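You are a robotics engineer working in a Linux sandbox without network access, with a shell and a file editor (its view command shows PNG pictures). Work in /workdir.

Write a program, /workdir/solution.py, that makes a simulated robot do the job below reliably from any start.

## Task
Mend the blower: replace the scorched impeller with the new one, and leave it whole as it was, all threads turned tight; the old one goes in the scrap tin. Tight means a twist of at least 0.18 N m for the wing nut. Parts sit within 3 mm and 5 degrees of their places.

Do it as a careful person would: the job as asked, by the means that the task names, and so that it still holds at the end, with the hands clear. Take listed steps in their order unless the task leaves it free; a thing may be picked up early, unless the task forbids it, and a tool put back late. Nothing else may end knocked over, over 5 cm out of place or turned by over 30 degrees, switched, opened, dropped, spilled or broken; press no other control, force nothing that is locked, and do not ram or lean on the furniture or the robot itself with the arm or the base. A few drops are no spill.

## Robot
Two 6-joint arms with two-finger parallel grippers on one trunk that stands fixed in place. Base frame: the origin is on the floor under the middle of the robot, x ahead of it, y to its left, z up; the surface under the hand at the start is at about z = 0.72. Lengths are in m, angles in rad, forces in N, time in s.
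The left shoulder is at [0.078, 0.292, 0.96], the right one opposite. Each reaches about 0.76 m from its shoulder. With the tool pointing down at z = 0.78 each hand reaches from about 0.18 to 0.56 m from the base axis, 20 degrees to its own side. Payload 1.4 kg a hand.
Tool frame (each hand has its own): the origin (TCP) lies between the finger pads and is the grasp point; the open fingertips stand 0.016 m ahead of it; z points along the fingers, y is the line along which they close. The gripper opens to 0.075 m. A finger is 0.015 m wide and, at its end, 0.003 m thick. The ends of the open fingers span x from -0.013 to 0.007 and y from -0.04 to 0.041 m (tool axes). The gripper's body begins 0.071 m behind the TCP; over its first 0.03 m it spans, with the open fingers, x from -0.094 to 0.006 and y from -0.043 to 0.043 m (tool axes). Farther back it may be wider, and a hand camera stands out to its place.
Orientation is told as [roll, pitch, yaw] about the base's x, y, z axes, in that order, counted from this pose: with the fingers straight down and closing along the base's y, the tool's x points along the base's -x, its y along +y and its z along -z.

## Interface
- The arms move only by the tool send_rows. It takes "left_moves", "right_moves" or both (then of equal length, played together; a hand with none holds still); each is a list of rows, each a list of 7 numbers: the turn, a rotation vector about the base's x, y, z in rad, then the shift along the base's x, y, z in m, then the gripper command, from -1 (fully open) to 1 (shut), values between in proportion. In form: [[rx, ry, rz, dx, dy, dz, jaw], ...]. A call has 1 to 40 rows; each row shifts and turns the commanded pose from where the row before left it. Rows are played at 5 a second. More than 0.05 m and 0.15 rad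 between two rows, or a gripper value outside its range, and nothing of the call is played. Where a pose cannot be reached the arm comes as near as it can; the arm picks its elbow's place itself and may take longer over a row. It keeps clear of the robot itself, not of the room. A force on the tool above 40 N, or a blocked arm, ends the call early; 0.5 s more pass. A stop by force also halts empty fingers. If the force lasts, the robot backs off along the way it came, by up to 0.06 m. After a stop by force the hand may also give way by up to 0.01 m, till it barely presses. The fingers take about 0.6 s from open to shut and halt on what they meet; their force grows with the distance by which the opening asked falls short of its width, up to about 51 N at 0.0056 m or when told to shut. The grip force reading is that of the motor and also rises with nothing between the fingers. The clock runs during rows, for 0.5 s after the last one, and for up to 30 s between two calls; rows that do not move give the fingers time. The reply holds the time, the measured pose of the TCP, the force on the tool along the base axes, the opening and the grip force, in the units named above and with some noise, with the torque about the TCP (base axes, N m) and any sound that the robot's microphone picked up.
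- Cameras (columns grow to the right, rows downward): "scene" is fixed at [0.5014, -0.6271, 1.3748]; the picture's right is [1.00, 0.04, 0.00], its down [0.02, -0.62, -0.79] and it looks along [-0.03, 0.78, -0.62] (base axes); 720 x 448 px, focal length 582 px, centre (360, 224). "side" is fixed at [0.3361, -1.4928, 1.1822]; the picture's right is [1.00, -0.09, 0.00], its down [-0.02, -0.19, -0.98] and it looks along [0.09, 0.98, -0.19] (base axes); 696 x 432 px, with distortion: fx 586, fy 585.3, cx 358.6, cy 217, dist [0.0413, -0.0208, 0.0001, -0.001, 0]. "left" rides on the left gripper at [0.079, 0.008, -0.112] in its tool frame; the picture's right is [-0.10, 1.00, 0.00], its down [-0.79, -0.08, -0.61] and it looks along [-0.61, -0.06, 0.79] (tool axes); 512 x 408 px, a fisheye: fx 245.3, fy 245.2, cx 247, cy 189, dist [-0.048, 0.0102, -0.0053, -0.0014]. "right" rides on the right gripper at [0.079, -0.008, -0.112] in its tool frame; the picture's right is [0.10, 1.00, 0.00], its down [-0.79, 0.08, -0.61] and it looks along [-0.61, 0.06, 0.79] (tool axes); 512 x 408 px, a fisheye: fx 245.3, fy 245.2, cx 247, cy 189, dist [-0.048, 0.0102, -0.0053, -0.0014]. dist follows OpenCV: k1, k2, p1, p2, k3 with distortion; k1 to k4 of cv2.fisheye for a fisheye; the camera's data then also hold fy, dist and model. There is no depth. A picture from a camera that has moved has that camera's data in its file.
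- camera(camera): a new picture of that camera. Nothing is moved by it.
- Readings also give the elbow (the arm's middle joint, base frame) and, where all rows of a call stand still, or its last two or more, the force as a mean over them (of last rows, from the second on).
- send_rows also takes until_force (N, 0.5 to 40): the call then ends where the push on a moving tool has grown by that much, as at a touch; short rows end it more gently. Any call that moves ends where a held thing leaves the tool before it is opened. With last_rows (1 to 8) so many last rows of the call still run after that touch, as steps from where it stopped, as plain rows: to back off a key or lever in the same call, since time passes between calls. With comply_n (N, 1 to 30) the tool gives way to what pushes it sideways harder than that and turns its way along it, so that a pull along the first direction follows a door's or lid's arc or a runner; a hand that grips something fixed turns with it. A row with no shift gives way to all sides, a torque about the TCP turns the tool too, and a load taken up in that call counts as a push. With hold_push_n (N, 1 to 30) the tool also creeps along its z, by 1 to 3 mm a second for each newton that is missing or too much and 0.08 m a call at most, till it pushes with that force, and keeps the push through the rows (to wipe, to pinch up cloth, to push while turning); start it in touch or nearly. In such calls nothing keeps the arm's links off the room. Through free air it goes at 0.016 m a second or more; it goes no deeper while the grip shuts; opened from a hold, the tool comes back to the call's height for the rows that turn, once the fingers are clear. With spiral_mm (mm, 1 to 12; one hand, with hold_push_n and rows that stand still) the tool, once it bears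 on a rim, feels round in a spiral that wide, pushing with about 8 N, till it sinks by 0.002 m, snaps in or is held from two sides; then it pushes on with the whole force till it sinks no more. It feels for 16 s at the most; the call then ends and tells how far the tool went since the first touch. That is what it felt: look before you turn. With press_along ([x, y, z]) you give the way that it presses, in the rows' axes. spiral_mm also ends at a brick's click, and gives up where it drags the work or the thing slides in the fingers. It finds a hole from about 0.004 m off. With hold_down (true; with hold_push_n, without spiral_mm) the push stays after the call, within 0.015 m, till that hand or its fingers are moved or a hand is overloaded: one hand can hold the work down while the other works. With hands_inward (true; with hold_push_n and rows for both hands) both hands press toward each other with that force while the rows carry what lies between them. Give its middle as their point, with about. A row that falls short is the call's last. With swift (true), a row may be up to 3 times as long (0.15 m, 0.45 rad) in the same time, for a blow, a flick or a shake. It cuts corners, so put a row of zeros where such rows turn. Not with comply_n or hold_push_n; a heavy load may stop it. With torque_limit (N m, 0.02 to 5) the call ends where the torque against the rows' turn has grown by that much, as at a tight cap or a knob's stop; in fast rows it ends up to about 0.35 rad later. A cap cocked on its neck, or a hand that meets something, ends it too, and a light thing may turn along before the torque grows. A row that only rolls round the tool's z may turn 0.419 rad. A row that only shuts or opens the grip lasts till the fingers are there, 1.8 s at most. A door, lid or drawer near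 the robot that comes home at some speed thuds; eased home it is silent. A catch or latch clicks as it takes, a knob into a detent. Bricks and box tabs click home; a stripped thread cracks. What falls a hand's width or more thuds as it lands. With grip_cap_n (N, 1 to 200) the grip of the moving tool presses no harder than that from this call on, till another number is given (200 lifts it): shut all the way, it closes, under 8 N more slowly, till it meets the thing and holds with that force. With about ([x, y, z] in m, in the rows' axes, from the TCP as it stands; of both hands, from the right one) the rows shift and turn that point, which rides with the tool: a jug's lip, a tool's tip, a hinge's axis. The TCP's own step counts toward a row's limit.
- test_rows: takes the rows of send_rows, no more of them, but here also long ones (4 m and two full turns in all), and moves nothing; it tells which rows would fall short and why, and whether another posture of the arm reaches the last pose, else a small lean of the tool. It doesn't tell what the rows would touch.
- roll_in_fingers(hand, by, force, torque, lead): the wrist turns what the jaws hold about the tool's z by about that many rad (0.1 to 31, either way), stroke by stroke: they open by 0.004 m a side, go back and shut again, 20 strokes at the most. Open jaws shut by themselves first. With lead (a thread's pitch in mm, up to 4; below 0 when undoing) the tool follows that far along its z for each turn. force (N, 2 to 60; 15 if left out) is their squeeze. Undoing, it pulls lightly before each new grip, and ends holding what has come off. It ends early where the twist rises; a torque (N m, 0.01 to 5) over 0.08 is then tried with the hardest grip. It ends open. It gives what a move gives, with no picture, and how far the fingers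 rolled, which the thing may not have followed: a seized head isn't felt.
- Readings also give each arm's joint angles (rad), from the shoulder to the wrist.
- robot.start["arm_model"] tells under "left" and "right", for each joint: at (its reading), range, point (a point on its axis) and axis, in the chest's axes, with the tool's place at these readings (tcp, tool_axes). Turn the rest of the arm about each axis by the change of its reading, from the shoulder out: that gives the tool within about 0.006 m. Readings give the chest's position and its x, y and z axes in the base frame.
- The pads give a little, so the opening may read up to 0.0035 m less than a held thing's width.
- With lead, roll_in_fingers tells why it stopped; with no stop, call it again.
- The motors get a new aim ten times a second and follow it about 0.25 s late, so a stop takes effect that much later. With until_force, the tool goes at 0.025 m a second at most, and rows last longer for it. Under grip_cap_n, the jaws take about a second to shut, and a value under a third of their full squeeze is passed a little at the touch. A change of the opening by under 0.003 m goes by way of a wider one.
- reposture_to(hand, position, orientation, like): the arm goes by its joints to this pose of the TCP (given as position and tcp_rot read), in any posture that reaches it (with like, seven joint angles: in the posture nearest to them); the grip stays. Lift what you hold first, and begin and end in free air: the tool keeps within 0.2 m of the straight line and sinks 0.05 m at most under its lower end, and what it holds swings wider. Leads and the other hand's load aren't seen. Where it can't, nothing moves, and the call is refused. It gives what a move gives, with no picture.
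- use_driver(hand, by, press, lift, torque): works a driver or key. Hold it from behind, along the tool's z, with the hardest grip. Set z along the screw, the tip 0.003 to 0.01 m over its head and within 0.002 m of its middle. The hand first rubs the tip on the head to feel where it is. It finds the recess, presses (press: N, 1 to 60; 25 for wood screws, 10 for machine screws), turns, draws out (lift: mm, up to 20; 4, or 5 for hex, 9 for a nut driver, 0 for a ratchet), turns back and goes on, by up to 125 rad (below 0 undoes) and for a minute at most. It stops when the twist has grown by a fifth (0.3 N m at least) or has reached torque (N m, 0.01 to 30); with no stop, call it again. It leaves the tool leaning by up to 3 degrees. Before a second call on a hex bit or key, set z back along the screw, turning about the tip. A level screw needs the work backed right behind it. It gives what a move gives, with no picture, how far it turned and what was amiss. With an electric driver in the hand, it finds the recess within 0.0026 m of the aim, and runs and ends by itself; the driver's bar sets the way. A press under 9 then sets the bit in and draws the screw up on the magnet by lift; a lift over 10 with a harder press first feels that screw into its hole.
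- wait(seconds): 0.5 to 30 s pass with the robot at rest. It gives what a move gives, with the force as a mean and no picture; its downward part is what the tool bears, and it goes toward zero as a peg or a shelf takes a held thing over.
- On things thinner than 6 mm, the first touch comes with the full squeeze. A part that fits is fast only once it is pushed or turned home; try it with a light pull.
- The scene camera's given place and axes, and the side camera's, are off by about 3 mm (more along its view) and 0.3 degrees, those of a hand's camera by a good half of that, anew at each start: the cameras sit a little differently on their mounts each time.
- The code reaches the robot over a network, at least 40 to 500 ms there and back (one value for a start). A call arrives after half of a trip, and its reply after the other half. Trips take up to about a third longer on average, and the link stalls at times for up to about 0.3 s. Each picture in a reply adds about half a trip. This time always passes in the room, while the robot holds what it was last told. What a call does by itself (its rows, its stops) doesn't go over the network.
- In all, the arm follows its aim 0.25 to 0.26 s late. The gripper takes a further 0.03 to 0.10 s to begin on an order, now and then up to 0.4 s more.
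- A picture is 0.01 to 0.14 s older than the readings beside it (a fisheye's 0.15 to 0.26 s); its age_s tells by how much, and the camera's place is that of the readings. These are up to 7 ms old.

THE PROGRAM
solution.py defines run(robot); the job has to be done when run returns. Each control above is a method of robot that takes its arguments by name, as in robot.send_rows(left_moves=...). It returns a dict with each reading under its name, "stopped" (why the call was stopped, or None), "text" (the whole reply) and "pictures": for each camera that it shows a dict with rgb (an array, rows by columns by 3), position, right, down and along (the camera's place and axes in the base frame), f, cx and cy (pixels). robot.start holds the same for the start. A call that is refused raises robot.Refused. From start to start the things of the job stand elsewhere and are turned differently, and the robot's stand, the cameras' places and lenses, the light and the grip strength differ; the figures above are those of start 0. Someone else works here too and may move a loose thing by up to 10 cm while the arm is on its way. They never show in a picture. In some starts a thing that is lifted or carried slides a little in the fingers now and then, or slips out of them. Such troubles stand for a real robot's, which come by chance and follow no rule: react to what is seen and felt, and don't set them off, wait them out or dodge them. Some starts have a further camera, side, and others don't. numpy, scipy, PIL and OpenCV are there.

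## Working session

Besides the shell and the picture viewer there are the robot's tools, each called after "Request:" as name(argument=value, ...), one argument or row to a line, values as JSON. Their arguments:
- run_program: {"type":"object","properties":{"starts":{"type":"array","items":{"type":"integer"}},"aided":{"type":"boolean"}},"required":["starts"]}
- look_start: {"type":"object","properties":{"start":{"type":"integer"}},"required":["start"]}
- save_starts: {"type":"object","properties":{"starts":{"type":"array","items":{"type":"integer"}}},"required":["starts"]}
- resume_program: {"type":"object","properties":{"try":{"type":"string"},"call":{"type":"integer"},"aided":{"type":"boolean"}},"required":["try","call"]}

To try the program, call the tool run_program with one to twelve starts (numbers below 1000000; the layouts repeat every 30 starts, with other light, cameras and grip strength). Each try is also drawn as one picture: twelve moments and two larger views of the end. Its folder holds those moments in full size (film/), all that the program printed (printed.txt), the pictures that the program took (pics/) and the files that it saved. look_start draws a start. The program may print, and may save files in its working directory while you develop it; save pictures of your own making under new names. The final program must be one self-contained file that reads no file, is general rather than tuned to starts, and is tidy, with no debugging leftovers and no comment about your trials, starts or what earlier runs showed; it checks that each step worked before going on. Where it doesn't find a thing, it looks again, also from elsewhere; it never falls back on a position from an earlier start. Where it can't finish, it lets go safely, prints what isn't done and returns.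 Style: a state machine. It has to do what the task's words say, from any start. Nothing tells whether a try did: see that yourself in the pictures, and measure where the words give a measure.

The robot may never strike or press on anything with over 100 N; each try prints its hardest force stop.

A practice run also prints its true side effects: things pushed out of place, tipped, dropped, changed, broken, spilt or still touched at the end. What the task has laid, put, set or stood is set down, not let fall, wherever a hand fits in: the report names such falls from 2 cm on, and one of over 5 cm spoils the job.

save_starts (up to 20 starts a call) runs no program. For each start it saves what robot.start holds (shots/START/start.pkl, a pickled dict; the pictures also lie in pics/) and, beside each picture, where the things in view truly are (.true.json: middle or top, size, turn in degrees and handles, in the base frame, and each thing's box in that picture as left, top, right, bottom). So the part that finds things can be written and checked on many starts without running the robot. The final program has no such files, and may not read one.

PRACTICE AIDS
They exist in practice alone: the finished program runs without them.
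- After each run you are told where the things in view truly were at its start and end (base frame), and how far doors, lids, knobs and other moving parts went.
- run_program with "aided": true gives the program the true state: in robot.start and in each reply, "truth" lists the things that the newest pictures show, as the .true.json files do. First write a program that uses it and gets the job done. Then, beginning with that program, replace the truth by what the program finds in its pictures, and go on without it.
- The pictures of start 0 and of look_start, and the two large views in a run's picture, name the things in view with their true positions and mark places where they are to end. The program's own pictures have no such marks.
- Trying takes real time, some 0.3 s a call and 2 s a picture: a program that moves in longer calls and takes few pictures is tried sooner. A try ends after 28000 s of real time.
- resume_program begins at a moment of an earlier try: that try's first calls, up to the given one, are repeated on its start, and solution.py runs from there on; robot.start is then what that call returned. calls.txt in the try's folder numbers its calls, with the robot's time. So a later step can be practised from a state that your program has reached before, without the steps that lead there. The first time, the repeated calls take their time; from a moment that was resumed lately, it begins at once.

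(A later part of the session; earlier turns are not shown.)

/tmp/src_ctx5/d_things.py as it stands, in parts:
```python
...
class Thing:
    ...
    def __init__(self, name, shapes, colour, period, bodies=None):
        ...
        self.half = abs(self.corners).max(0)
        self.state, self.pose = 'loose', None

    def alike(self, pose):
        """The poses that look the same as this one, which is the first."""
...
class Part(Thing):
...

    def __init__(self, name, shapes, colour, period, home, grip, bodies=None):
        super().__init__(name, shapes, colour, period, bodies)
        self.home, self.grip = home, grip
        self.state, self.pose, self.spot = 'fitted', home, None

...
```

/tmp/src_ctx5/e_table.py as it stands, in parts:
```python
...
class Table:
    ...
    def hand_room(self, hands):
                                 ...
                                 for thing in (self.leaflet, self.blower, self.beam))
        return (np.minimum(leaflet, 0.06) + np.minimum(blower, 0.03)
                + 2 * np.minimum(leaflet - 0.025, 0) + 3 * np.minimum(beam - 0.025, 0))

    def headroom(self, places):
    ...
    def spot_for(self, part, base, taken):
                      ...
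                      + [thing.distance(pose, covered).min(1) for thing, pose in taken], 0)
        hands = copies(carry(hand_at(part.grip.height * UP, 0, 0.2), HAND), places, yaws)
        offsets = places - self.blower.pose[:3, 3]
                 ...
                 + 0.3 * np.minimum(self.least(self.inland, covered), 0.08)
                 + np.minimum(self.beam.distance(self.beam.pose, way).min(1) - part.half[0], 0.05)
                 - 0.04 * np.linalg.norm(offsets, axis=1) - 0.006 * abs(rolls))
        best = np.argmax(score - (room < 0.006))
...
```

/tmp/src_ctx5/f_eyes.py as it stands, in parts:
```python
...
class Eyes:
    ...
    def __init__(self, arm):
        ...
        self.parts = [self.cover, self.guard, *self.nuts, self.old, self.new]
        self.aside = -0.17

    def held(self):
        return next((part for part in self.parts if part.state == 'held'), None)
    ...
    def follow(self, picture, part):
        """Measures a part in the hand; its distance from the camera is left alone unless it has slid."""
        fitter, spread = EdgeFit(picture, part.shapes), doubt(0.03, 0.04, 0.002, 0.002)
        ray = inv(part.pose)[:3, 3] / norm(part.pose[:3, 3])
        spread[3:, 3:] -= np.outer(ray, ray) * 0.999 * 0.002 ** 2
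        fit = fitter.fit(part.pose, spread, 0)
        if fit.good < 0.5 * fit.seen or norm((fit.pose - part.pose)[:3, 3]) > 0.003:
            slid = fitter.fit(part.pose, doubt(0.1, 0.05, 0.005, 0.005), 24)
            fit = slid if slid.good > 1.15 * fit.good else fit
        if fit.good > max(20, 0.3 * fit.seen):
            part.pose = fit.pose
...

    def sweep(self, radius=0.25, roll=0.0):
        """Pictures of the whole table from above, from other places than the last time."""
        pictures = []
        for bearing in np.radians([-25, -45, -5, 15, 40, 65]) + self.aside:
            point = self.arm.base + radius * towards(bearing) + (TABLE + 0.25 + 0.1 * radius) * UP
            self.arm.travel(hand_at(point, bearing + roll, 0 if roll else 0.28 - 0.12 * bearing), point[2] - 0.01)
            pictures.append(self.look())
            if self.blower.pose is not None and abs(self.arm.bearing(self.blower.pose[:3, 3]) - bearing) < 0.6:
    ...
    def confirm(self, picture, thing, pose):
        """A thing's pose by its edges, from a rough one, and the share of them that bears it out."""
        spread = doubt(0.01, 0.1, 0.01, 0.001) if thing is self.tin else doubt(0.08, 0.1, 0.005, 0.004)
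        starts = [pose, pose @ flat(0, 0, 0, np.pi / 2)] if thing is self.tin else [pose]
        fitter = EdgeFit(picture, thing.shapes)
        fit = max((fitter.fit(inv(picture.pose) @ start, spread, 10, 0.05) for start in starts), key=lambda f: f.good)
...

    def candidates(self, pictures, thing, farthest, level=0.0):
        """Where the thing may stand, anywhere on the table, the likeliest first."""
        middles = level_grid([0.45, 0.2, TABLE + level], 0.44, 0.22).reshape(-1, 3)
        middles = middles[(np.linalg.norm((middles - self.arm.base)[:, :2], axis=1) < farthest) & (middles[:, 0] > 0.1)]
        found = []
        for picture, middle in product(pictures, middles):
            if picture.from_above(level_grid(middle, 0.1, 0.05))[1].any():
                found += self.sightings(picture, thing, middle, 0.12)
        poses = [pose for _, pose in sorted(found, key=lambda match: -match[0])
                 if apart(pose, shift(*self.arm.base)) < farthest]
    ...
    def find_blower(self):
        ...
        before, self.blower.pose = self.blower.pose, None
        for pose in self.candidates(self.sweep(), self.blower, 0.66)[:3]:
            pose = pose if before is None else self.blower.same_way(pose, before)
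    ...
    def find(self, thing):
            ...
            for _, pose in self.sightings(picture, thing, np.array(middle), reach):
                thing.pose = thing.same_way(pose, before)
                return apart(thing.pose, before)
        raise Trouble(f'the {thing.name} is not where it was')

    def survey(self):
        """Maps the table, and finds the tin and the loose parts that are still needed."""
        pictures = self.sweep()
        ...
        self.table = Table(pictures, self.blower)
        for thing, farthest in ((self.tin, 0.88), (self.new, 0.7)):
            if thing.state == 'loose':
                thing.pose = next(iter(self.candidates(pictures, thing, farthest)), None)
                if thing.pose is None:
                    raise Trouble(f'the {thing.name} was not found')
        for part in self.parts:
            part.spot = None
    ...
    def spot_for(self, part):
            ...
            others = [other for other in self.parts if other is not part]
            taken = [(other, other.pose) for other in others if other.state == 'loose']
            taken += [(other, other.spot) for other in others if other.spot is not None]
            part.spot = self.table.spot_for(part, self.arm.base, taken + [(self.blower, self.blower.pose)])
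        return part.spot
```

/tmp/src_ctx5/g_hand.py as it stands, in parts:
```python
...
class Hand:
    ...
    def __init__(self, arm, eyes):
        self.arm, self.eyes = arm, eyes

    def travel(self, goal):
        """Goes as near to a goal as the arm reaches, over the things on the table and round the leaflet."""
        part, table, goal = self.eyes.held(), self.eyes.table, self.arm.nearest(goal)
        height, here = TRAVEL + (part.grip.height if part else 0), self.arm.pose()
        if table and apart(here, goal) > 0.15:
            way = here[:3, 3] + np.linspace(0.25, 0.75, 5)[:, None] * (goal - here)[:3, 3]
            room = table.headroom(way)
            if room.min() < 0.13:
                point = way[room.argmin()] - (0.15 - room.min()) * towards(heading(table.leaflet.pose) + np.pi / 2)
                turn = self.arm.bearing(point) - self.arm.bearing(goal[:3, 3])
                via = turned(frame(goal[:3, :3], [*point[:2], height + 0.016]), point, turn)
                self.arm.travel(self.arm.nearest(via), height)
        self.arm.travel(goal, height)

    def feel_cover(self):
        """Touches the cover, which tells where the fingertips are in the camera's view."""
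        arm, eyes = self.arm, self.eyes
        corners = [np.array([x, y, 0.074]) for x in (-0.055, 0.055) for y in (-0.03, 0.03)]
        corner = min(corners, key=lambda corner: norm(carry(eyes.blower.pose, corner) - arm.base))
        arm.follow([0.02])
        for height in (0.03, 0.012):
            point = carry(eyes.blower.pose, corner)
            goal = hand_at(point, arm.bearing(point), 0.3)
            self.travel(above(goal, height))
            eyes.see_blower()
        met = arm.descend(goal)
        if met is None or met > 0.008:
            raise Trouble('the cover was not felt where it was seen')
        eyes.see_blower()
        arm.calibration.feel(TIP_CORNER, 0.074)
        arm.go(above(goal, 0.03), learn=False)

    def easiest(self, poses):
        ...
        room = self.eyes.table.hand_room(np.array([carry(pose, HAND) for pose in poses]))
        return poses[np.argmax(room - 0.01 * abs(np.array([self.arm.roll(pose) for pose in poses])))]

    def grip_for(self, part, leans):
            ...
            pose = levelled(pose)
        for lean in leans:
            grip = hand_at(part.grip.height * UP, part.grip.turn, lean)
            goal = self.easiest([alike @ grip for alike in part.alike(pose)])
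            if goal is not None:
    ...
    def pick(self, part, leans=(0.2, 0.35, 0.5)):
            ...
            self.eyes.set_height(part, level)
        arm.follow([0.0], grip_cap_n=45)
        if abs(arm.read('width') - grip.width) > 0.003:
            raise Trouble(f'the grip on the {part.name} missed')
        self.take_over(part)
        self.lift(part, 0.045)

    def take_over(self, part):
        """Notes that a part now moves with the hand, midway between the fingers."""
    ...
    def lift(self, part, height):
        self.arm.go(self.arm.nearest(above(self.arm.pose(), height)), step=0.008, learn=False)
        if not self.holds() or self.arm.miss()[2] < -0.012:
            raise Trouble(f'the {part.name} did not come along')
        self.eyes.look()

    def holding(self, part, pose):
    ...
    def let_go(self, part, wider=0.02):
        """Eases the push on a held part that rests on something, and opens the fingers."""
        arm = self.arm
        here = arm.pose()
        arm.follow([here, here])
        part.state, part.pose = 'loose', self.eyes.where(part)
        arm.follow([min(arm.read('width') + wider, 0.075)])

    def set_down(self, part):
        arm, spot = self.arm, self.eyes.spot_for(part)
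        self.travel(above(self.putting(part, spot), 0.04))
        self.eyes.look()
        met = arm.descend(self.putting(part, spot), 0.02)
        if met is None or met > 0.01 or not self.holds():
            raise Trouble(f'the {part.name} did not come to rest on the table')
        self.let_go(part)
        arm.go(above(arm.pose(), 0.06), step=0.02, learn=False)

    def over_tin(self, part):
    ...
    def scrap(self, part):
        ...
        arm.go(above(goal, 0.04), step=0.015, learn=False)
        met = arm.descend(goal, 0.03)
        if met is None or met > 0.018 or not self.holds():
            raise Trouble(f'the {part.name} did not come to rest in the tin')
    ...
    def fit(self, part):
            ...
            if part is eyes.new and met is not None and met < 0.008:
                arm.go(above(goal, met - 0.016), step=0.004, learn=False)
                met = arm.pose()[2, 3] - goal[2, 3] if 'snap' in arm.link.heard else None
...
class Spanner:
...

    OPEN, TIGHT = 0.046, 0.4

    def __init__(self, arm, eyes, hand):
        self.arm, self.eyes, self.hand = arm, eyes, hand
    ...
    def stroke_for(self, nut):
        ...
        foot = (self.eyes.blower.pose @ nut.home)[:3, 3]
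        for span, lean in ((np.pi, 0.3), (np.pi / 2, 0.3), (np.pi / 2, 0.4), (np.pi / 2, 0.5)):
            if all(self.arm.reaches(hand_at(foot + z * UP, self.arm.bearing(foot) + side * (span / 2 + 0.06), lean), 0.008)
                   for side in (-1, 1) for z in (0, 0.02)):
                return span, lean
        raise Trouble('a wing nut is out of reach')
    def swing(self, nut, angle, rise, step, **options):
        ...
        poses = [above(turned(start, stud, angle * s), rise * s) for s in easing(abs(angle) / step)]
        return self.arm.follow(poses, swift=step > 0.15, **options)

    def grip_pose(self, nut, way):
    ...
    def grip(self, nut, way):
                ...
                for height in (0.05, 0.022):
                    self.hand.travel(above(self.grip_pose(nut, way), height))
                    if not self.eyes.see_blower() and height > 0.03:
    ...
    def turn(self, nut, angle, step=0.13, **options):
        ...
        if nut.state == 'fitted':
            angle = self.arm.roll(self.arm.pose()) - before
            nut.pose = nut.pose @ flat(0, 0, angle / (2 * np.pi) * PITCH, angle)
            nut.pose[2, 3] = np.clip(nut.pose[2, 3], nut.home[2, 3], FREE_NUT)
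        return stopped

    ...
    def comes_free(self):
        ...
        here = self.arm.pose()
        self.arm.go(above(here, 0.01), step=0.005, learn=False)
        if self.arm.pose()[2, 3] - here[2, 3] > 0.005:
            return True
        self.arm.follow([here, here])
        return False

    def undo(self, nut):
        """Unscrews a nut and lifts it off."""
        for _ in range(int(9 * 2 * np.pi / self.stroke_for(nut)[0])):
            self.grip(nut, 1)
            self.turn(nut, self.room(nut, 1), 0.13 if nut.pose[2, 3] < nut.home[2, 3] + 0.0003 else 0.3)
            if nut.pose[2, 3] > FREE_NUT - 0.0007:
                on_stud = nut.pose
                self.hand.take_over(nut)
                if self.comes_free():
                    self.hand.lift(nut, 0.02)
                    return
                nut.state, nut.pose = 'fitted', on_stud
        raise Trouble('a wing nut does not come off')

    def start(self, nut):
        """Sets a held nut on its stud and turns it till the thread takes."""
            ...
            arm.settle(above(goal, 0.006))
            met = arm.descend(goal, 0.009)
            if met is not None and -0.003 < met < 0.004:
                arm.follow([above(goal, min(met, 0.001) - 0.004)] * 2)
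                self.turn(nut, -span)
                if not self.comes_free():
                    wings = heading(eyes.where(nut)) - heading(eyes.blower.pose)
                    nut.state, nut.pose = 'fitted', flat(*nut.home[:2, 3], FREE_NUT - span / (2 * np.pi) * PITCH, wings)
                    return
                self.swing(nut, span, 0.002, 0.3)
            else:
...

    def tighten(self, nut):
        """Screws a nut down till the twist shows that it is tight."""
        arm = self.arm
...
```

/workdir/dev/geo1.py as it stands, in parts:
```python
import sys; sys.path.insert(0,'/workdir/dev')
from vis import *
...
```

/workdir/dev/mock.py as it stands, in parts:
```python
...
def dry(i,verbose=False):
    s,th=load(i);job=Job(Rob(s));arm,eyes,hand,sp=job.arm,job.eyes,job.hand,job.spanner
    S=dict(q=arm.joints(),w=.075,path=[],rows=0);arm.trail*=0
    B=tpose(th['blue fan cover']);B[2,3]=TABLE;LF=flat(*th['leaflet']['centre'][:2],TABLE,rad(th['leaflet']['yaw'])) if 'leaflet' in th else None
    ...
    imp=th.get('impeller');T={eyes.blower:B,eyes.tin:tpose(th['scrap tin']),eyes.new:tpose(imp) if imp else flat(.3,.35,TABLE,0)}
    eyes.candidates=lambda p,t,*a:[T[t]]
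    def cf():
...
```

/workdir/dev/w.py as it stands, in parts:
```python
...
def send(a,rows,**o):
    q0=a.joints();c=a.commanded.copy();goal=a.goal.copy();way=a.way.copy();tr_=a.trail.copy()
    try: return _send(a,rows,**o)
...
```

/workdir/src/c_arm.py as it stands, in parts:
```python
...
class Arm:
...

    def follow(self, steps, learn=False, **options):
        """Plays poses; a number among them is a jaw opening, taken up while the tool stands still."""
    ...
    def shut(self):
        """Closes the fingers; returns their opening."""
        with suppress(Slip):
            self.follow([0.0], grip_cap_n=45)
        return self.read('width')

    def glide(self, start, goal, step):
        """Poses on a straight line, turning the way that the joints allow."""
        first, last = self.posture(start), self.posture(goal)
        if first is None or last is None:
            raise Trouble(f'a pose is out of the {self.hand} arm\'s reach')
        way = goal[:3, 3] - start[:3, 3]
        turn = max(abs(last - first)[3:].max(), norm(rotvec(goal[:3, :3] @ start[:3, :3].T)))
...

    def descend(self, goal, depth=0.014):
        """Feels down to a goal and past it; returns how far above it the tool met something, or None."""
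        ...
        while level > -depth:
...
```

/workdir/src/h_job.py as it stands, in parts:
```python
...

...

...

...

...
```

```bash
cat /tmp/t16.txt; cd /workdir/dev && cat > /tmp/e2.py <<'EOF'
import sys;sys.path.insert(0,'/workdir/dev')
from sub import sub
sub('src/d_things.py',
('''        self.state, self.pose = 'loose', None

    def alike''','''        self.state, self.pose, self.may_tilt = 'loose', None, False

    def alike'''),
('''    def __init__(self, name, shapes, colour, period, home, grip, bodies=None):
        super().__init__(name, shapes, colour, period, bodies)
        self.home, self.grip = home, grip
''','''    def __init__(self, name, shapes, colour, period, home, grip, bodies=None):
        super().__init__(name, shapes, colour, period, bodies)
        self.home, self.grip, self.may_tilt = home, grip, colour != 'grey'
'''))
sub('src/e_table.py',
('''        return (np.minimum(leaflet, 0.06) + np.minimum(blower, 0.03)
                + 2 * np.minimum(leaflet - 0.025, 0) + 3 * np.minimum(beam - 0.025, 0))
''','''        return np.minimum(leaflet, 0.06) + 2 * np.minimum(leaflet - 0.025, 0) + np.minimum(blower, 0.03) - (beam < 0.03)
'''),
('''hand_at(part.grip.height * UP, 0, 0.2), HAND)''','''hand_at(part.grip.height * UP, 0, 0.3), HAND)'''),
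('''                 + np.minimum(self.beam.distance(self.beam.pose, way).min(1) - part.half[0], 0.05)
''','''                 + 1.5 * np.minimum(self.beam.distance(self.beam.pose, way).min(1), 0.17)
'''))
sub('src/f_eyes.py',
('''        self.aside = -0.17

''','''        self.aside, self.shunned = -0.17, []

'''),
('''        """Measures a part in the hand; its distance from the camera is left alone unless it has slid."""
        fitter, spread = EdgeFit(picture, part.shapes), doubt(0.03, 0.04, 0.002, 0.002)
        ray = inv(part.pose)[:3, 3] / norm(part.pose[:3, 3])
        spread[3:, 3:] -= np.outer(ray, ray) * 0.999 * 0.002 ** 2
        fit = fitter.fit(part.pose, spread, 0)
        if fit.good < 0.5 * fit.seen or norm((fit.pose - part.pose)[:3, 3]) > 0.003:
            slid = fitter.fit(part.pose, doubt(0.1, 0.05, 0.005, 0.005), 24)
            fit = slid if slid.good > 1.15 * fit.good else fit
''','''        """Measures a part in the hand, where it may have sunk and turned."""
        spread = doubt(0.01 if part.may_tilt else 0.003, 0.04, 0.0006, 0.003)
        across = inv(self.calibration.seat @ part.pose)[:3, 1]
        spread[3:, 3:] += np.outer(across, across) * 0.0015 ** 2
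        fitter, weight = EdgeFit(picture, part.shapes), np.linalg.inv(spread)
        fit = fitter.refine(part.pose, part.pose, weight)
        if fit.good < 0.6 * fit.seen:
            slides = product(np.linspace(0, 0.012, 4), np.linspace(-0.14, 0.14, 5))
            slid = max((fitter.refine(part.pose @ flat(0, 0, -drop, yaw), part.pose, weight) for drop, yaw in slides),
                       key=lambda fit: fit.good)
            fit = slid if slid.good > 1.15 * fit.good else fit
'''),
('''    def sweep(self, radius=0.25, roll=0.0):
        """Pictures of the whole table from above, from other places than the last time."""
        pictures = []
        for bearing in np.radians([-25, -45, -5, 15, 40, 65]) + self.aside:
            point = self.arm.base + radius * towards(bearing) + (TABLE + 0.25 + 0.1 * radius) * UP
            self.arm.travel(hand_at(point, bearing + roll, 0 if roll else 0.28 - 0.12 * bearing), point[2] - 0.01)
''','''    def travel(self, goal):
        """Goes as near to a goal as the arm reaches, over the things on the table and round the leaflet."""
        part, table, goal = self.held(), self.table, self.arm.nearest(goal)
        height, here = TRAVEL + (part.grip.height if part else 0), self.arm.pose()
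        if table and apart(here, goal) > 0.15:
            way = here[:3, 3] + np.linspace(0.25, 0.75, 5)[:, None] * (goal - here)[:3, 3]
            room = table.headroom(way)
            if room.min() < 0.13:
                point = way[room.argmin()] - (0.15 - room.min()) * towards(heading(table.leaflet.pose) + np.pi / 2)
                turn = self.arm.bearing(point) - self.arm.bearing(goal[:3, 3])
                via = turned(frame(goal[:3, :3], [*point[:2], height + 0.016]), point, turn)
                self.arm.travel(self.arm.nearest(via), height)
        self.arm.travel(goal, height)

    def views_of(self, thing):
        """Pictures of the place where a thing is taken to be, from those sides where the hand has room."""
        for roll in (0, -0.9, 0.9):
            pose = self.hover(thing.pose[:3, 3], 0.15, roll)
            if self.table.leaflet.distance(self.table.leaflet.pose, carry(pose, HAND)).min() > 0.02:
                self.travel(pose)
                yield self.look()

    def sweep(self):
        """Pictures of the whole table from above, from other places than the last time."""
        pictures = []
        for bearing in np.radians([-25, -45, -5, 15, 40, 65]) + self.aside:
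            point = self.arm.base + 0.25 * towards(bearing) + (TABLE + 0.275) * UP
            self.arm.travel(hand_at(point, bearing, 0.28 - 0.12 * bearing), point[2] - 0.01)
'''),
('''doubt(0.01, 0.1, 0.01, 0.001) if thing is self.tin else doubt(0.08, 0.1, 0.005, 0.004)
        starts = [pose, pose @ flat(0, 0, 0, np.pi / 2)] if thing is self.tin else [pose]
''','''doubt(0.08 if thing.may_tilt else 0.003, 0.1, 0.005, 0.004)
        starts = [pose]
        if thing is self.tin:
            spread, starts = doubt(0.01, 0.1, 0.01, 0.001), [pose, pose @ flat(0, 0, 0, np.pi / 2)]
'''),
('''    def candidates(self, pictures, thing, farthest, level=0.0):
        """Where the thing may stand, anywhere on the table, the likeliest first."""
        middles = level_grid([0.45, 0.2, TABLE + level], 0.44, 0.22).reshape(-1, 3)
        middles = middles[(np.linalg.norm((middles - self.arm.base)[:, :2], axis=1) < farthest) & (middles[:, 0] > 0.1)]
        found = []
        for picture, middle in product(pictures, middles):
            if picture.from_above(level_grid(middle, 0.1, 0.05))[1].any():
                found += self.sightings(picture, thing, middle, 0.12)
''','''    def candidates(self, pictures, thing, middles=None):
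        """Where the thing may stand, near the middles or else anywhere on the table, the likeliest first."""
        farthest = 0.88 if thing is self.tin else 0.7
        if middles is None:
            middles = [middle for middle in level_grid([0.45, 0.2, TABLE], 0.44, 0.22).reshape(-1, 3)
                       if middle[0] > 0.1 and norm((middle - self.arm.base)[:2]) < farthest]
        found = []
        for picture, middle in product(pictures, middles):
            if picture.from_above(level_grid(middle, 0.1, 0.05))[1].any():
                found += self.sightings(picture, thing, np.array(middle), 0.12)
'''),
('''self.candidates(self.sweep(), self.blower, 0.66)''','''self.candidates(self.sweep(), self.blower)'''),
('''                thing.pose = thing.same_way(pose, before)
                return apart(thing.pose, before)
        raise Trouble(f'the {thing.name} is not where it was')
''','''                return self.note(thing, pose)
        raise Trouble(f'the {thing.name} is not where it was')

    def note(self, thing, pose):
        """Keeps a loose thing's new pose; returns how far it has moved."""
        moved, thing.pose = apart(thing.pose, pose), thing.same_way(pose, thing.pose)
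        if moved > 0.025:
            for part in self.parts:
                part.spot = None
        return moved

    def seek(self, thing):
        """Looks for a loose thing about its last place, on the blower too, and then all over the table."""
        middles = [[*thing.pose[:2, 3], TABLE]]
        if thing is not self.tin and apart(thing.pose, self.blower.pose) < 0.2:
            middles.append(carry(self.blower.pose, (thing.home[2, 3] + 0.003) * UP))
        found = self.candidates(list(self.views_of(thing)), thing, middles) or self.candidates(self.sweep(), thing)
        if not found:
            raise Trouble(f'the {thing.name} was not found')
        self.note(thing, found[0])

    def in_tin(self, part):
        return part.state == 'loose' and self.tin.distance(self.tin.pose, part.pose[:3, 3] * [1, 1, 0] + TABLE * UP) < 0.001

    def in_place(self, part):
        """Whether a part that has just been let go is seen level in its place on the blower."""
        home = self.blower.pose @ part.home
        self.find(part)
        self.set_height(part, home[2, 3])
        return apart(part.pose, home) < 0.004 and slant(part.pose) < 0.07
'''),
('''        for thing, farthest in ((self.tin, 0.88), (self.new, 0.7)):
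            if thing.state == 'loose':
                thing.pose = next(iter(self.candidates(pictures, thing, farthest)), None)
                if thing.pose is None:
                    raise Trouble(f'the {thing.name} was not found')
''','''        for thing in (self.tin, self.new):
            if thing.pose is None:
                thing.pose = next(iter(self.candidates(pictures, thing)), None)
            if thing.pose is None:
                raise Trouble(f'the {thing.name} was not found')
'''),
('''and finds the tin and the loose parts that are still needed."""''','''finds the tin and the new impeller, and chooses a place for each part that comes off."""'''),
('''            taken = [(other, other.pose) for other in others if other.state == 'loose']
''','''            taken = [(other, other.pose) for other in [*others, self.tin, self.blower] if other.state == 'loose']
'''),
('''taken + [(self.blower, self.blower.pose)])''','''taken + self.shunned)'''))
s=open('/workdir/src/g_hand.py').read()
a=s.index('    def travel(self, goal):');b=s.index('    def feel_cover')
s=s[:a]+s[b:]
s=s.replace('self.hand.travel(','self.eyes.travel(').replace('self.travel(','self.eyes.travel(')
open('/workdir/src/g_hand.py','w').write(s)
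sub('src/g_hand.py',
('''        self.arm, self.eyes = arm, eyes

''','''        self.arm, self.eyes, self.width = arm, eyes, 0.0

'''),
('''        arm.go(above(goal, 0.03), learn=False)
''','''        arm.go(above(goal, 0.03))
'''),
('''        return poses[np.argmax(room - 0.01 * abs(np.array([self.arm.roll(pose) for pose in poses])))]
''','''        best = np.argmax(room - 0.01 * abs(np.array([self.arm.roll(pose) for pose in poses])))
        return poses[best] if room[best] > -0.5 else None
'''),
('''        for lean in leans:
            grip = hand_at(part.grip.height * UP, part.grip.turn, lean)
''','''        for lean, askew in product([*leans, 0.1, -0.1], (0, -0.25, 0.25) if part in self.eyes.nuts else [0]):
            grip = hand_at(part.grip.height * UP, part.grip.turn + askew, lean)
'''),
('''        arm.follow([0.0], grip_cap_n=45)
        if abs(arm.read('width') - grip.width) > 0.003:
''','''        if abs(arm.shut() - grip.width) > 0.003:
'''),
('''        self.arm.go(self.arm.nearest(above(self.arm.pose(), height)), step=0.008, learn=False)
        if not self.holds() or self.arm.miss()[2] < -0.012:
            raise Trouble(f'the {part.name} did not come along')
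        self.eyes.look()
''','''        arm, start = self.arm, self.arm.pose()
        arm.go(arm.nearest(above(start, height)), step=0.008)
        if not self.holds():
            raise Trouble(f'the {part.name} did not come along')
        if arm.miss()[2] < -0.015:
            arm.go(start, step=0.008)
            self.let_go(part)
            raise Trouble(f'the {part.name} is stuck')
        self.eyes.look()

    def rise(self, height):
        self.arm.go(self.arm.nearest(above(self.arm.pose(), height)), step=0.015)

    def withdraw(self):
        """Opens the fingers and rises clear of everything."""
        here = self.arm.pose()
        self.arm.follow([here, min(self.arm.read('width') + 0.03, 0.075)])
        self.rise(max(0.02, TRAVEL + 0.016 - here[2, 3]))
'''),
('''        met = arm.descend(self.putting(part, spot), 0.02)
        if met is None or met > 0.01 or not self.holds():
            raise Trouble(f'the {part.name} did not come to rest on the table')
        self.let_go(part)
        arm.go(above(arm.pose(), 0.06), step=0.02, learn=False)
''','''        met = arm.descend(self.putting(part, spot), 0.016)
        if met is None or met > 0.014 or not self.holds():
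            self.eyes.shunned.append((part, spot))
            part.spot = None
            raise Trouble(f'the {part.name} did not come to rest on the table')
        self.let_go(part)
        self.rise(0.06)

    def set_down_here(self, part):
        """Lowers a held part on whatever is below it."""
        if self.arm.descend(above(self.arm.pose(), TABLE - self.eyes.where(part)[2, 3]), 0.016) is None:
            raise Trouble(f'there is nothing under the {part.name}')
        self.let_go(part)
'''),
('''        met = arm.descend(goal, 0.03)
''','''        met = arm.descend(goal, 0.024)
'''),
('''                self.let_go(part)
                arm.go(arm.nearest(above(arm.pose(), 0.05)), step=0.015, learn=False)
''','''                self.let_go(part)
                self.rise(0.05)
'''),
('''                arm.go(above(goal, met - 0.016), step=0.004, learn=False)''','''                arm.go(above(goal, met - 0.016), step=0.004, LEARN)'''),
('''        self.arm.go(above(here, 0.01), step=0.005, learn=False)''','''        self.arm.go(above(here, 0.01), step=0.005, LEARN)'''),
('''        for span, lean in ((np.pi, 0.3), (np.pi / 2, 0.3), (np.pi / 2, 0.4), (np.pi / 2, 0.5)):
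            if all(self.arm.reaches(hand_at(foot + z * UP, self.arm.bearing(foot) + side * (span / 2 + 0.06), lean), 0.008)
                   for side in (-1, 1) for z in (0, 0.02)):
''','''        bearing = self.arm.bearing(foot)
        for span, lean, margin in self.STROKES:
            ends = product((bearing - span / 2 - 0.06, bearing + span / 2 + 0.06), (foot, foot + 0.02 * UP))
            if all(self.arm.reaches(hand_at(point, yaw, lean), margin) for yaw, point in ends):
'''),
('''    OPEN, TIGHT = 0.046, 0.4
''','''    OPEN, TIGHT = 0.046, 0.4
    STROKES = [(np.pi, 0.3, 0.012), (np.pi / 2, 0.3, 0.012), (np.pi / 2, 0.4, 0.01), (np.pi / 2, 0.5, 0.004)]
'''),
('''        return self.arm.follow(poses, swift=step > 0.15, **options)
''','''        with suppress(Slip):
            return self.arm.follow(poses, swift=step > 0.15, **options)
        return False

    def note(self, nut, angle=0.0):
        """Counts a turn of a gripped nut, and takes its wings' way from the fingers' opening."""
        wings = tool_yaw(self.arm.pose()) + (np.pi / 2 if self.arm.read('width') > 0.02 else 0)
        height = np.clip(nut.pose[2, 3] + angle / (2 * np.pi) * PITCH, nut.home[2, 3], FREE_NUT)
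        nut.pose = flat(*nut.home[:2, 3], height, wings - heading(self.eyes.blower.pose))
'''),
('''            arm.follow([0.0], grip_cap_n=45)
            width = arm.read('width')
            if abs(width - nut.grip.width) < 0.003 or abs(width - 0.033) < 0.004:
                wings = tool_yaw(arm.pose()) + (np.pi / 2 if width > 0.02 else 0)
                nut.pose = flat(*nut.pose[:3, 3], wings - heading(self.eyes.blower.pose))
                return
''','''            width = arm.shut()
            if abs(width - nut.grip.width) < 0.003 or abs(width - 0.033) < 0.004:
                return self.note(nut)
'''),
('''            angle = self.arm.roll(self.arm.pose()) - before
            nut.pose = nut.pose @ flat(0, 0, angle / (2 * np.pi) * PITCH, angle)
            nut.pose[2, 3] = np.clip(nut.pose[2, 3], nut.home[2, 3], FREE_NUT)
''','''            self.note(nut, self.arm.roll(self.arm.pose()) - before)
'''),
('''        self.arm.follow([here, here])
        return False

''','''        self.arm.follow([here, here])
        return False

    def has_taken(self, nut):
        """Whether a held nut is on its stud and caught by the thread; from then on it counts as fitted."""
        on_stud = self.eyes.blower.pose @ nut.home
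        pose = self.eyes.where(nut)
        if apart(pose, on_stud) > 0.007 or pose[2, 3] > on_stud[2, 3] + 0.012 or self.comes_free():
            return False
        nut.state, nut.pose = 'fitted', shift(0, 0, FREE_NUT)
        self.note(nut, -self.stroke_for(nut)[0])
        return True

'''),
('''            if nut.pose[2, 3] > FREE_NUT - 0.0007:
''','''            if nut.pose[2, 3] > FREE_NUT - 0.0007 and self.arm.read('width') > 0.009:
'''),
('''            met = arm.descend(goal, 0.009)
''','''            met = arm.descend(goal, 0.004)
'''),
('''                if not self.comes_free():
                    wings = heading(eyes.where(nut)) - heading(eyes.blower.pose)
                    nut.state, nut.pose = 'fitted', flat(*nut.home[:2, 3], FREE_NUT - span / (2 * np.pi) * PITCH, wings)
                    return
''','''                if self.has_taken(nut):
                    return
'''),
('''        arm = self.arm
        for _ in range(int(9 * 2 * np.pi / self.stroke_for(nut)[0])):
            self.grip(nut, -1)
            while self.room(nut, -1) > 0.1 and self.turn(nut, -self.room(nut, -1), torque_limit=0.2):
                if self.draws_tight(nut):
                    here = arm.pose()
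                    arm.follow([here, here, self.OPEN])
                    arm.go(arm.nearest(above(here, 0.04)), step=0.015, learn=False)
                    return
        raise Trouble('a wing nut does not get tight')
''','''        for _ in range(int(9 * 2 * np.pi / self.stroke_for(nut)[0])):
            self.grip(nut, -1)
            if self.stroke_ends_tight(nut):
                break
        else:
            raise Trouble('a wing nut does not get tight')
        if nut.pose[2, 3] > nut.home[2, 3] + 2 * PITCH:
            self.undo(nut)
            raise Trouble('a wing nut binds before it is down')
        here = self.arm.pose()
        self.arm.follow([here, here, self.OPEN])
        self.hand.rise(0.04)
'''),
('''    def tighten(self, nut):
''','''    def stroke_ends_tight(self, nut):
        while self.turn(nut, -self.room(nut, -1), torque_limit=0.2):
            if self.draws_tight(nut):
                return True
            if self.room(nut, -1) < 0.1:
                break
        return False

    def tighten(self, nut):
'''))
s=open('/workdir/src/g_hand.py').read()
s=s.replace(', learn=False','').replace('LEARN','learn=False')
open('/workdir/src/g_hand.py','w').write(s)
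sub('src/c_arm.py',
('''    def descend(self, goal, depth=0.014):
        """Feels down to a goal and past it; returns how far above it the tool met something, or None."""
        level = self.pose()[2, 3] - goal[2, 3]
        track, lag = [(level, level)], 0.0
        while level > -depth:
''','''    def descend(self, goal, depth=0.008):
        """Feels down to a goal and past it; returns how far above it the tool met something, or None."""
        height = level = self.pose()[2, 3] - goal[2, 3]
        stall = np.interp(apart(goal, shift(*self.base)), [0.42, 0.52], [0.0055, 0.0085])
        track, lag = [(level, height)], 0.0
        while height > -depth:
'''),
('''asked - level > 0.0055''','''asked - level > stall'''))
s=open('/workdir/src/h_job.py').read()
a=s.index('    def check(self):');b=s.index('def run(robot)')
s=s[:a]+'''    def check(self):
        (part, place), eyes = self.steps[0], self.eyes
        if place == 'on the table':
            eyes.find(part)
        elif place == 'in the tin':
            eyes.find(part)
            if not eyes.in_tin(part):
                raise Trouble(f'the {part.name} lies beside the tin')
        elif part not in eyes.nuts:
            if not eyes.in_place(part):
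                raise Trouble(f'the {part.name} does not sit in its place')
            part.state, part.pose = 'fitted', part.home
        return self.step_done

    def step_done(self):
        self.steps, self.failures = self.steps[1:], 0
        return self.take if self.steps else self.finish

    def recover(self):
        """Gets the hand clear; a part that has failed twice in one grip is set down, to be gripped anew."""
        eyes, hand, part = self.eyes, self.hand, self.eyes.held()
        if part and not hand.holds():
            part.state, part.pose = 'loose', levelled(eyes.where(part))
        elif part and not (part in eyes.nuts and self.spanner.has_taken(part)):
            hand.rise(0.03)
            if self.failures % 2 == 0:
                hand.set_down(part)
            return self.look_again
        hand.withdraw()
        return self.look_again if self.prepared else self.calibrate

    def look_again(self):
        (part, place), eyes = self.steps[0], self.eyes
        if not sum(eyes.see_blower(picture) for picture in eyes.views_of(eyes.blower)):
            eyes.find_blower()
            eyes.survey()
        if place == 'in the tin':
            eyes.seek(eyes.tin)
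        if part.state == 'loose':
            eyes.seek(part)
        if place == 'in the tin' and eyes.in_tin(part):
            return self.step_done
        return self.deliver if part.state == 'held' else self.take

    def give_up(self):
        part = self.eyes.held()
        for put in (self.hand.set_down, self.hand.set_down_here):
            if part and part.state == 'held' and self.hand.holds():
                with suppress(Trouble):
                    put(part)
        with suppress(Trouble):
            self.hand.withdraw()
        for part, place in self.steps:
            print(f'Not done: the {part.name} is not {place}.')
        return self.finish

    def finish(self):
        with suppress(Trouble):
            self.arm.travel(hand_at(self.arm.base + [0.22, 0, TABLE + 0.27], 0, 0), TRAVEL + 0.03)


'''+s[b:]
open('/workdir/src/h_job.py','w').write(s)
sub('src/h_job.py',('TRIES = 5','TRIES = 7'),('self.state, self.failures = self.make_room, 0','self.state, self.failures, self.prepared = self.make_room, 0, False'),
('''        self.eyes.find_blower()
        if self.eyes.guard.state == 'fitted':
            self.hand.feel_cover()
''','''        self.eyes.find_blower()
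        self.hand.feel_cover()
'''),
('''        self.eyes.survey()
        return self.take
''','''        self.eyes.survey()
        self.failures, self.prepared = 0, True
        return self.take
'''))
sub('dev/w.py',('tr_=a.trail.copy()','tr_=a.friction.state[6:].reshape(2,6).T.copy()'))
sub('dev/mock.py',(';arm.trail*=0',''),("eyes.candidates=lambda p,t,*a:[T[t]]","eyes.candidates=lambda p,t,*a:[T[t]];eyes.in_place=lambda p:True"))
EOF
python /tmp/e2.py && time python mock.py
```

```text
0.0006 0.01 fan cove 40 old [0.8 1.3 0.6] 2.5 new [0.8 1.3 0.7] 2.0 [0.57 0.56]
0.0006 0.01 finger g 99 old [2.4 2.7 0.8] 5.2 new [1.4 1.4 0.6] 2.9 [1.53 0.49]
0.0006 0.01 scorched 12 old [0.9 0.8 0.7] 1.6 new [0.6 0.5 2.4] 1.1 [0.49 0.47]
0.0006 0.01 new impe 27 old [1.1 1.  1. ] 2.3 new [0.9 0.7 2.1] 2.0 [0.29 0.24]
0.0012 0.01 fan cove 40 old [0.8 1.3 0.6] 2.5 new [0.8 1.3 0.7] 2.0 [0.57 0.56]
0.0012 0.01 finger g 99 old [2.4 2.7 0.8] 5.2 new [1.4 1.4 0.6] 2.8 [1.53 0.5 ]
0.0012 0.01 scorched 12 old [0.9 0.8 0.7] 1.6 new [0.5 0.5 2.2] 0.9 [0.49 0.47]
0.0012 0.01 new impe 27 old [1.1 1.  1. ] 2.3 new [1.3 0.8 2.8] 2.2 [0.29 0.23]
0 3262 0.22 [(51, 'take', 3), (42, 'deli', 7), (41, 'take', 5), (101, 'deli', 4)] [(32, 49), (43, 32), (35, -6), (27, 63)] 
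1 3244 0.23 [(69, 'take', 1), (40, 'deli', 7), (44, 'take', 5), (80, 'deli', 7)] [(33, 43), (30, 58), (44, 24), (52, 17)] 
2 2978 0.18 [(64, 'take', 1), (53, 'deli', 4), (30, 'cali', 10), (82, 'deli', 7)] [(32, 53), (31, 69), (38, 30), (44, 25)] 
3 3318 0.19 [(61, 'take', 1), (70, 'deli', 7), (47, 'take', 3), (141, 'deli', 3)] [(29, 64), (33, 24), (41, 2), (46, 39)] 
4 3247 0.19 [(65, 'take', 4), (38, 'deli', 7), (47, 'take', 5), (137, 'deli', 5)] [(45, 47), (31, 53), (49, 33), (39, 2)] 
5 3289 0.26 [(63, 'take', 5), (61, 'deli', 8), (48, 'take', 4), (69, 'deli', 8)] [(33, 26), (28, 57), (41, 5), (42, 37)] 
6 2936 0.35 [(150, 'deli', 6), (117, 'deli', 6), (73, 'take', 1), (183, 'deli', 1)] [(45, 37), (38, -7), (38, 22), (36, 16)] 
7 3038 0.26 [(50, 'take', 5), (11, 'deli', 8), (37, 'deli', 1), (59, 'deli', 4)] [(32, 48), (42, 25), (50, 19), (33, 24)] 
8 3001 0.2 [(51, 'take', 1), (16, 'deli', 7), (21, 'cali', 10), (78, 'deli', 5)] [(53, 17), (40, 28), (34, 24), (32, 55)] 
9 3289 0.21 [(70, 'take', 1), (63, 'deli', 8), (37, 'take', 5), (127, 'deli', 5)] [(41, 47), (39, 63), (39, 1), (45, 33)] 
10 3093 0.22 [(44, 'take', 3), (14, 'deli', 7), (34, 'deli', 1), (79, 'deli', 5)] [(42, 28), (32, 47), (51, 19), (31, 61)] 
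11 3500 0.49 [(128, 'take', 5), (93, 'deli', 6), (82, 'take', 1), (150, 'deli', 4)] [(38, 19), (41, 40), (42, -3), (35, 0)] 
12 3068 0.17 [(58, 'take', 1), (16, 'deli', 7), (34, 'deli', 1), (37, 'deli', 3)] [(43, 31), (29, 67), (52, 20), (32, 45)] 
13 3296 0.24 [(57, 'deli', 6), (24, 'deli', 8), (44, 'take', 5), (119, 'deli', 4)] [(36, 47), (42, 22), (51, 14), (38, 29)] 
14 3062 0.26 [(72, 'take', 4), (35, 'deli', 7), (38, 'take', 5), (34, 'deli', 5)] [(33, 45), (29, 60), (39, 29), (38, -6)] 
15 3071 0.23 [(50, 'take', 3), (57, 'deli', 8), (43, 'take', 10), (134, 'deli', 7)] [(38, 50), (42, 27), (32, 63), (50, 19)] 
16 3348 0.28 [(48, 'deli', 6), (57, 'deli', 6), (72, 'take', 5), (108, 'deli', 4)] [(34, 52), (35, 67), (45, 20), (42, 41)] 
17 3300 0.26 [(48, 'take', 3), (38, 'deli', 8), (68, 'take', 10), (143, 'deli', 7)] [(38, 46), (47, 23), (32, 59), (38, 63)] 
18 3438 0.26 [(68, 'take', 8), (14, 'deli', 8), (51, 'deli', 1), (107, 'deli', 10)] [(51, 14), (42, 24), (30, 66), (31, 56)] 
19 3351 0.4 [(58, 'deli', 6), (46, 'deli', 7), (41, 'deli', 9), (79, 'deli', 4)] [(31, 51), (32, 69), (33, 19), (40, -2)] 
20 3003 0.18 [(77, 'deli', 9), (55, 'deli', 3), (51, 'take', 5), (116, 'deli', 5)] [(35, 51), (40, 62), (39, 33), (33, -6)] 
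21 3089 0.48 [(19, 'take', 3), (4, 'deli', 7), (38, 'take', 10), (105, 'deli', 1)] [(42, 22), (33, 42), (50, 15), (31, 56)] 
22 3080 0.23 [(44, 'take', 1), (43, 'deli', 4), (55, 'take', 10), (50, 'deli', 4)] [(30, 58), (30, 72), (39, -6), (42, 31)] 
23 3026 0.2 [(27, 'take', 3), (9, 'deli', 3), (43, 'take', 5), (80, 'deli', 4)] [(37, 50), (43, 60), (35, -9), (38, 25)] 
24 3518 0.44 [(179, 'deli', 5), (162, 'deli', 4), (100, 'take', 4), (175, 'deli', 4)] [(38, 30), (41, 52), (41, -2), (37, -7)] 
25 3040 0.21 [(35, 'take', 3), (9, 'deli', 7), (52, 'take', 10), (92, 'deli', 5)] [(44, 24), (33, 41), (53, 18), (35, -9)] 
26 3009 0.23 [(67, 'take', 4), (17, 'deli', 8), (37, 'take', 5), (47, 'deli', 4)] [(31, 53), (41, 26), (35, -9), (28, 20)] 
27 3279 0.31 [(73, 'deli', 6), (50, 'deli', 8), (35, 'take', 5), (93, 'deli', 5)] [(35, 43), (42, 20), (38, 28), (31, 57)] 
28 3032 0.2 [(31, 'deli', 4), (16, 'deli', 7), (35, 'take', 1), (65, 'deli', 7)] [(38, 57), (36, 27), (35, -9), (28, 47)] 
29 3063 0.17 [(69, 'take', 1), (59, 'deli', 4), (43, 'take', 5), (96, 'deli', 3)] [(34, 57), (33, 27), (46, 24), (53, 20)] 
real	3m13.067s
user	3m10.843s
sys	0m2.041s
```

```bash
cd /workdir && cat solution.py; cat > dev/build.py <<'EOF'
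# build.py final|dev
import sys,glob
if sys.argv[1]=='dev':
    open('/workdir/solution.py','w').write("import sys\nsys.path.insert(0,'/workdir/dev')\nimport w\ndef run(robot): w.play(robot)\n")
else:
    open('/workdir/solution.py','w').write(open('/workdir/src/0_head.txt').read()+''.join(open(f).read() for f in sorted(glob.glob('/workdir/src/[a-y]_*.py'))))
EOF
cat > src/0_head.txt <<'EOF'
"""Mends the blower: the scorched impeller goes into the scrap tin and the new one takes its place.

The left arm does the work, guided by its own camera. The blower is also its yardstick: every view
of it corrects what is known of the arm's errors. Heights are felt, and each step is checked.
"""

EOF
python dev/build.py dev; python -m pyflakes /tmp/built.py 2>/dev/null
```

```text
import sys; sys.path.insert(0,'/workdir/dev')
import w
def run(robot): w.play(robot)
```

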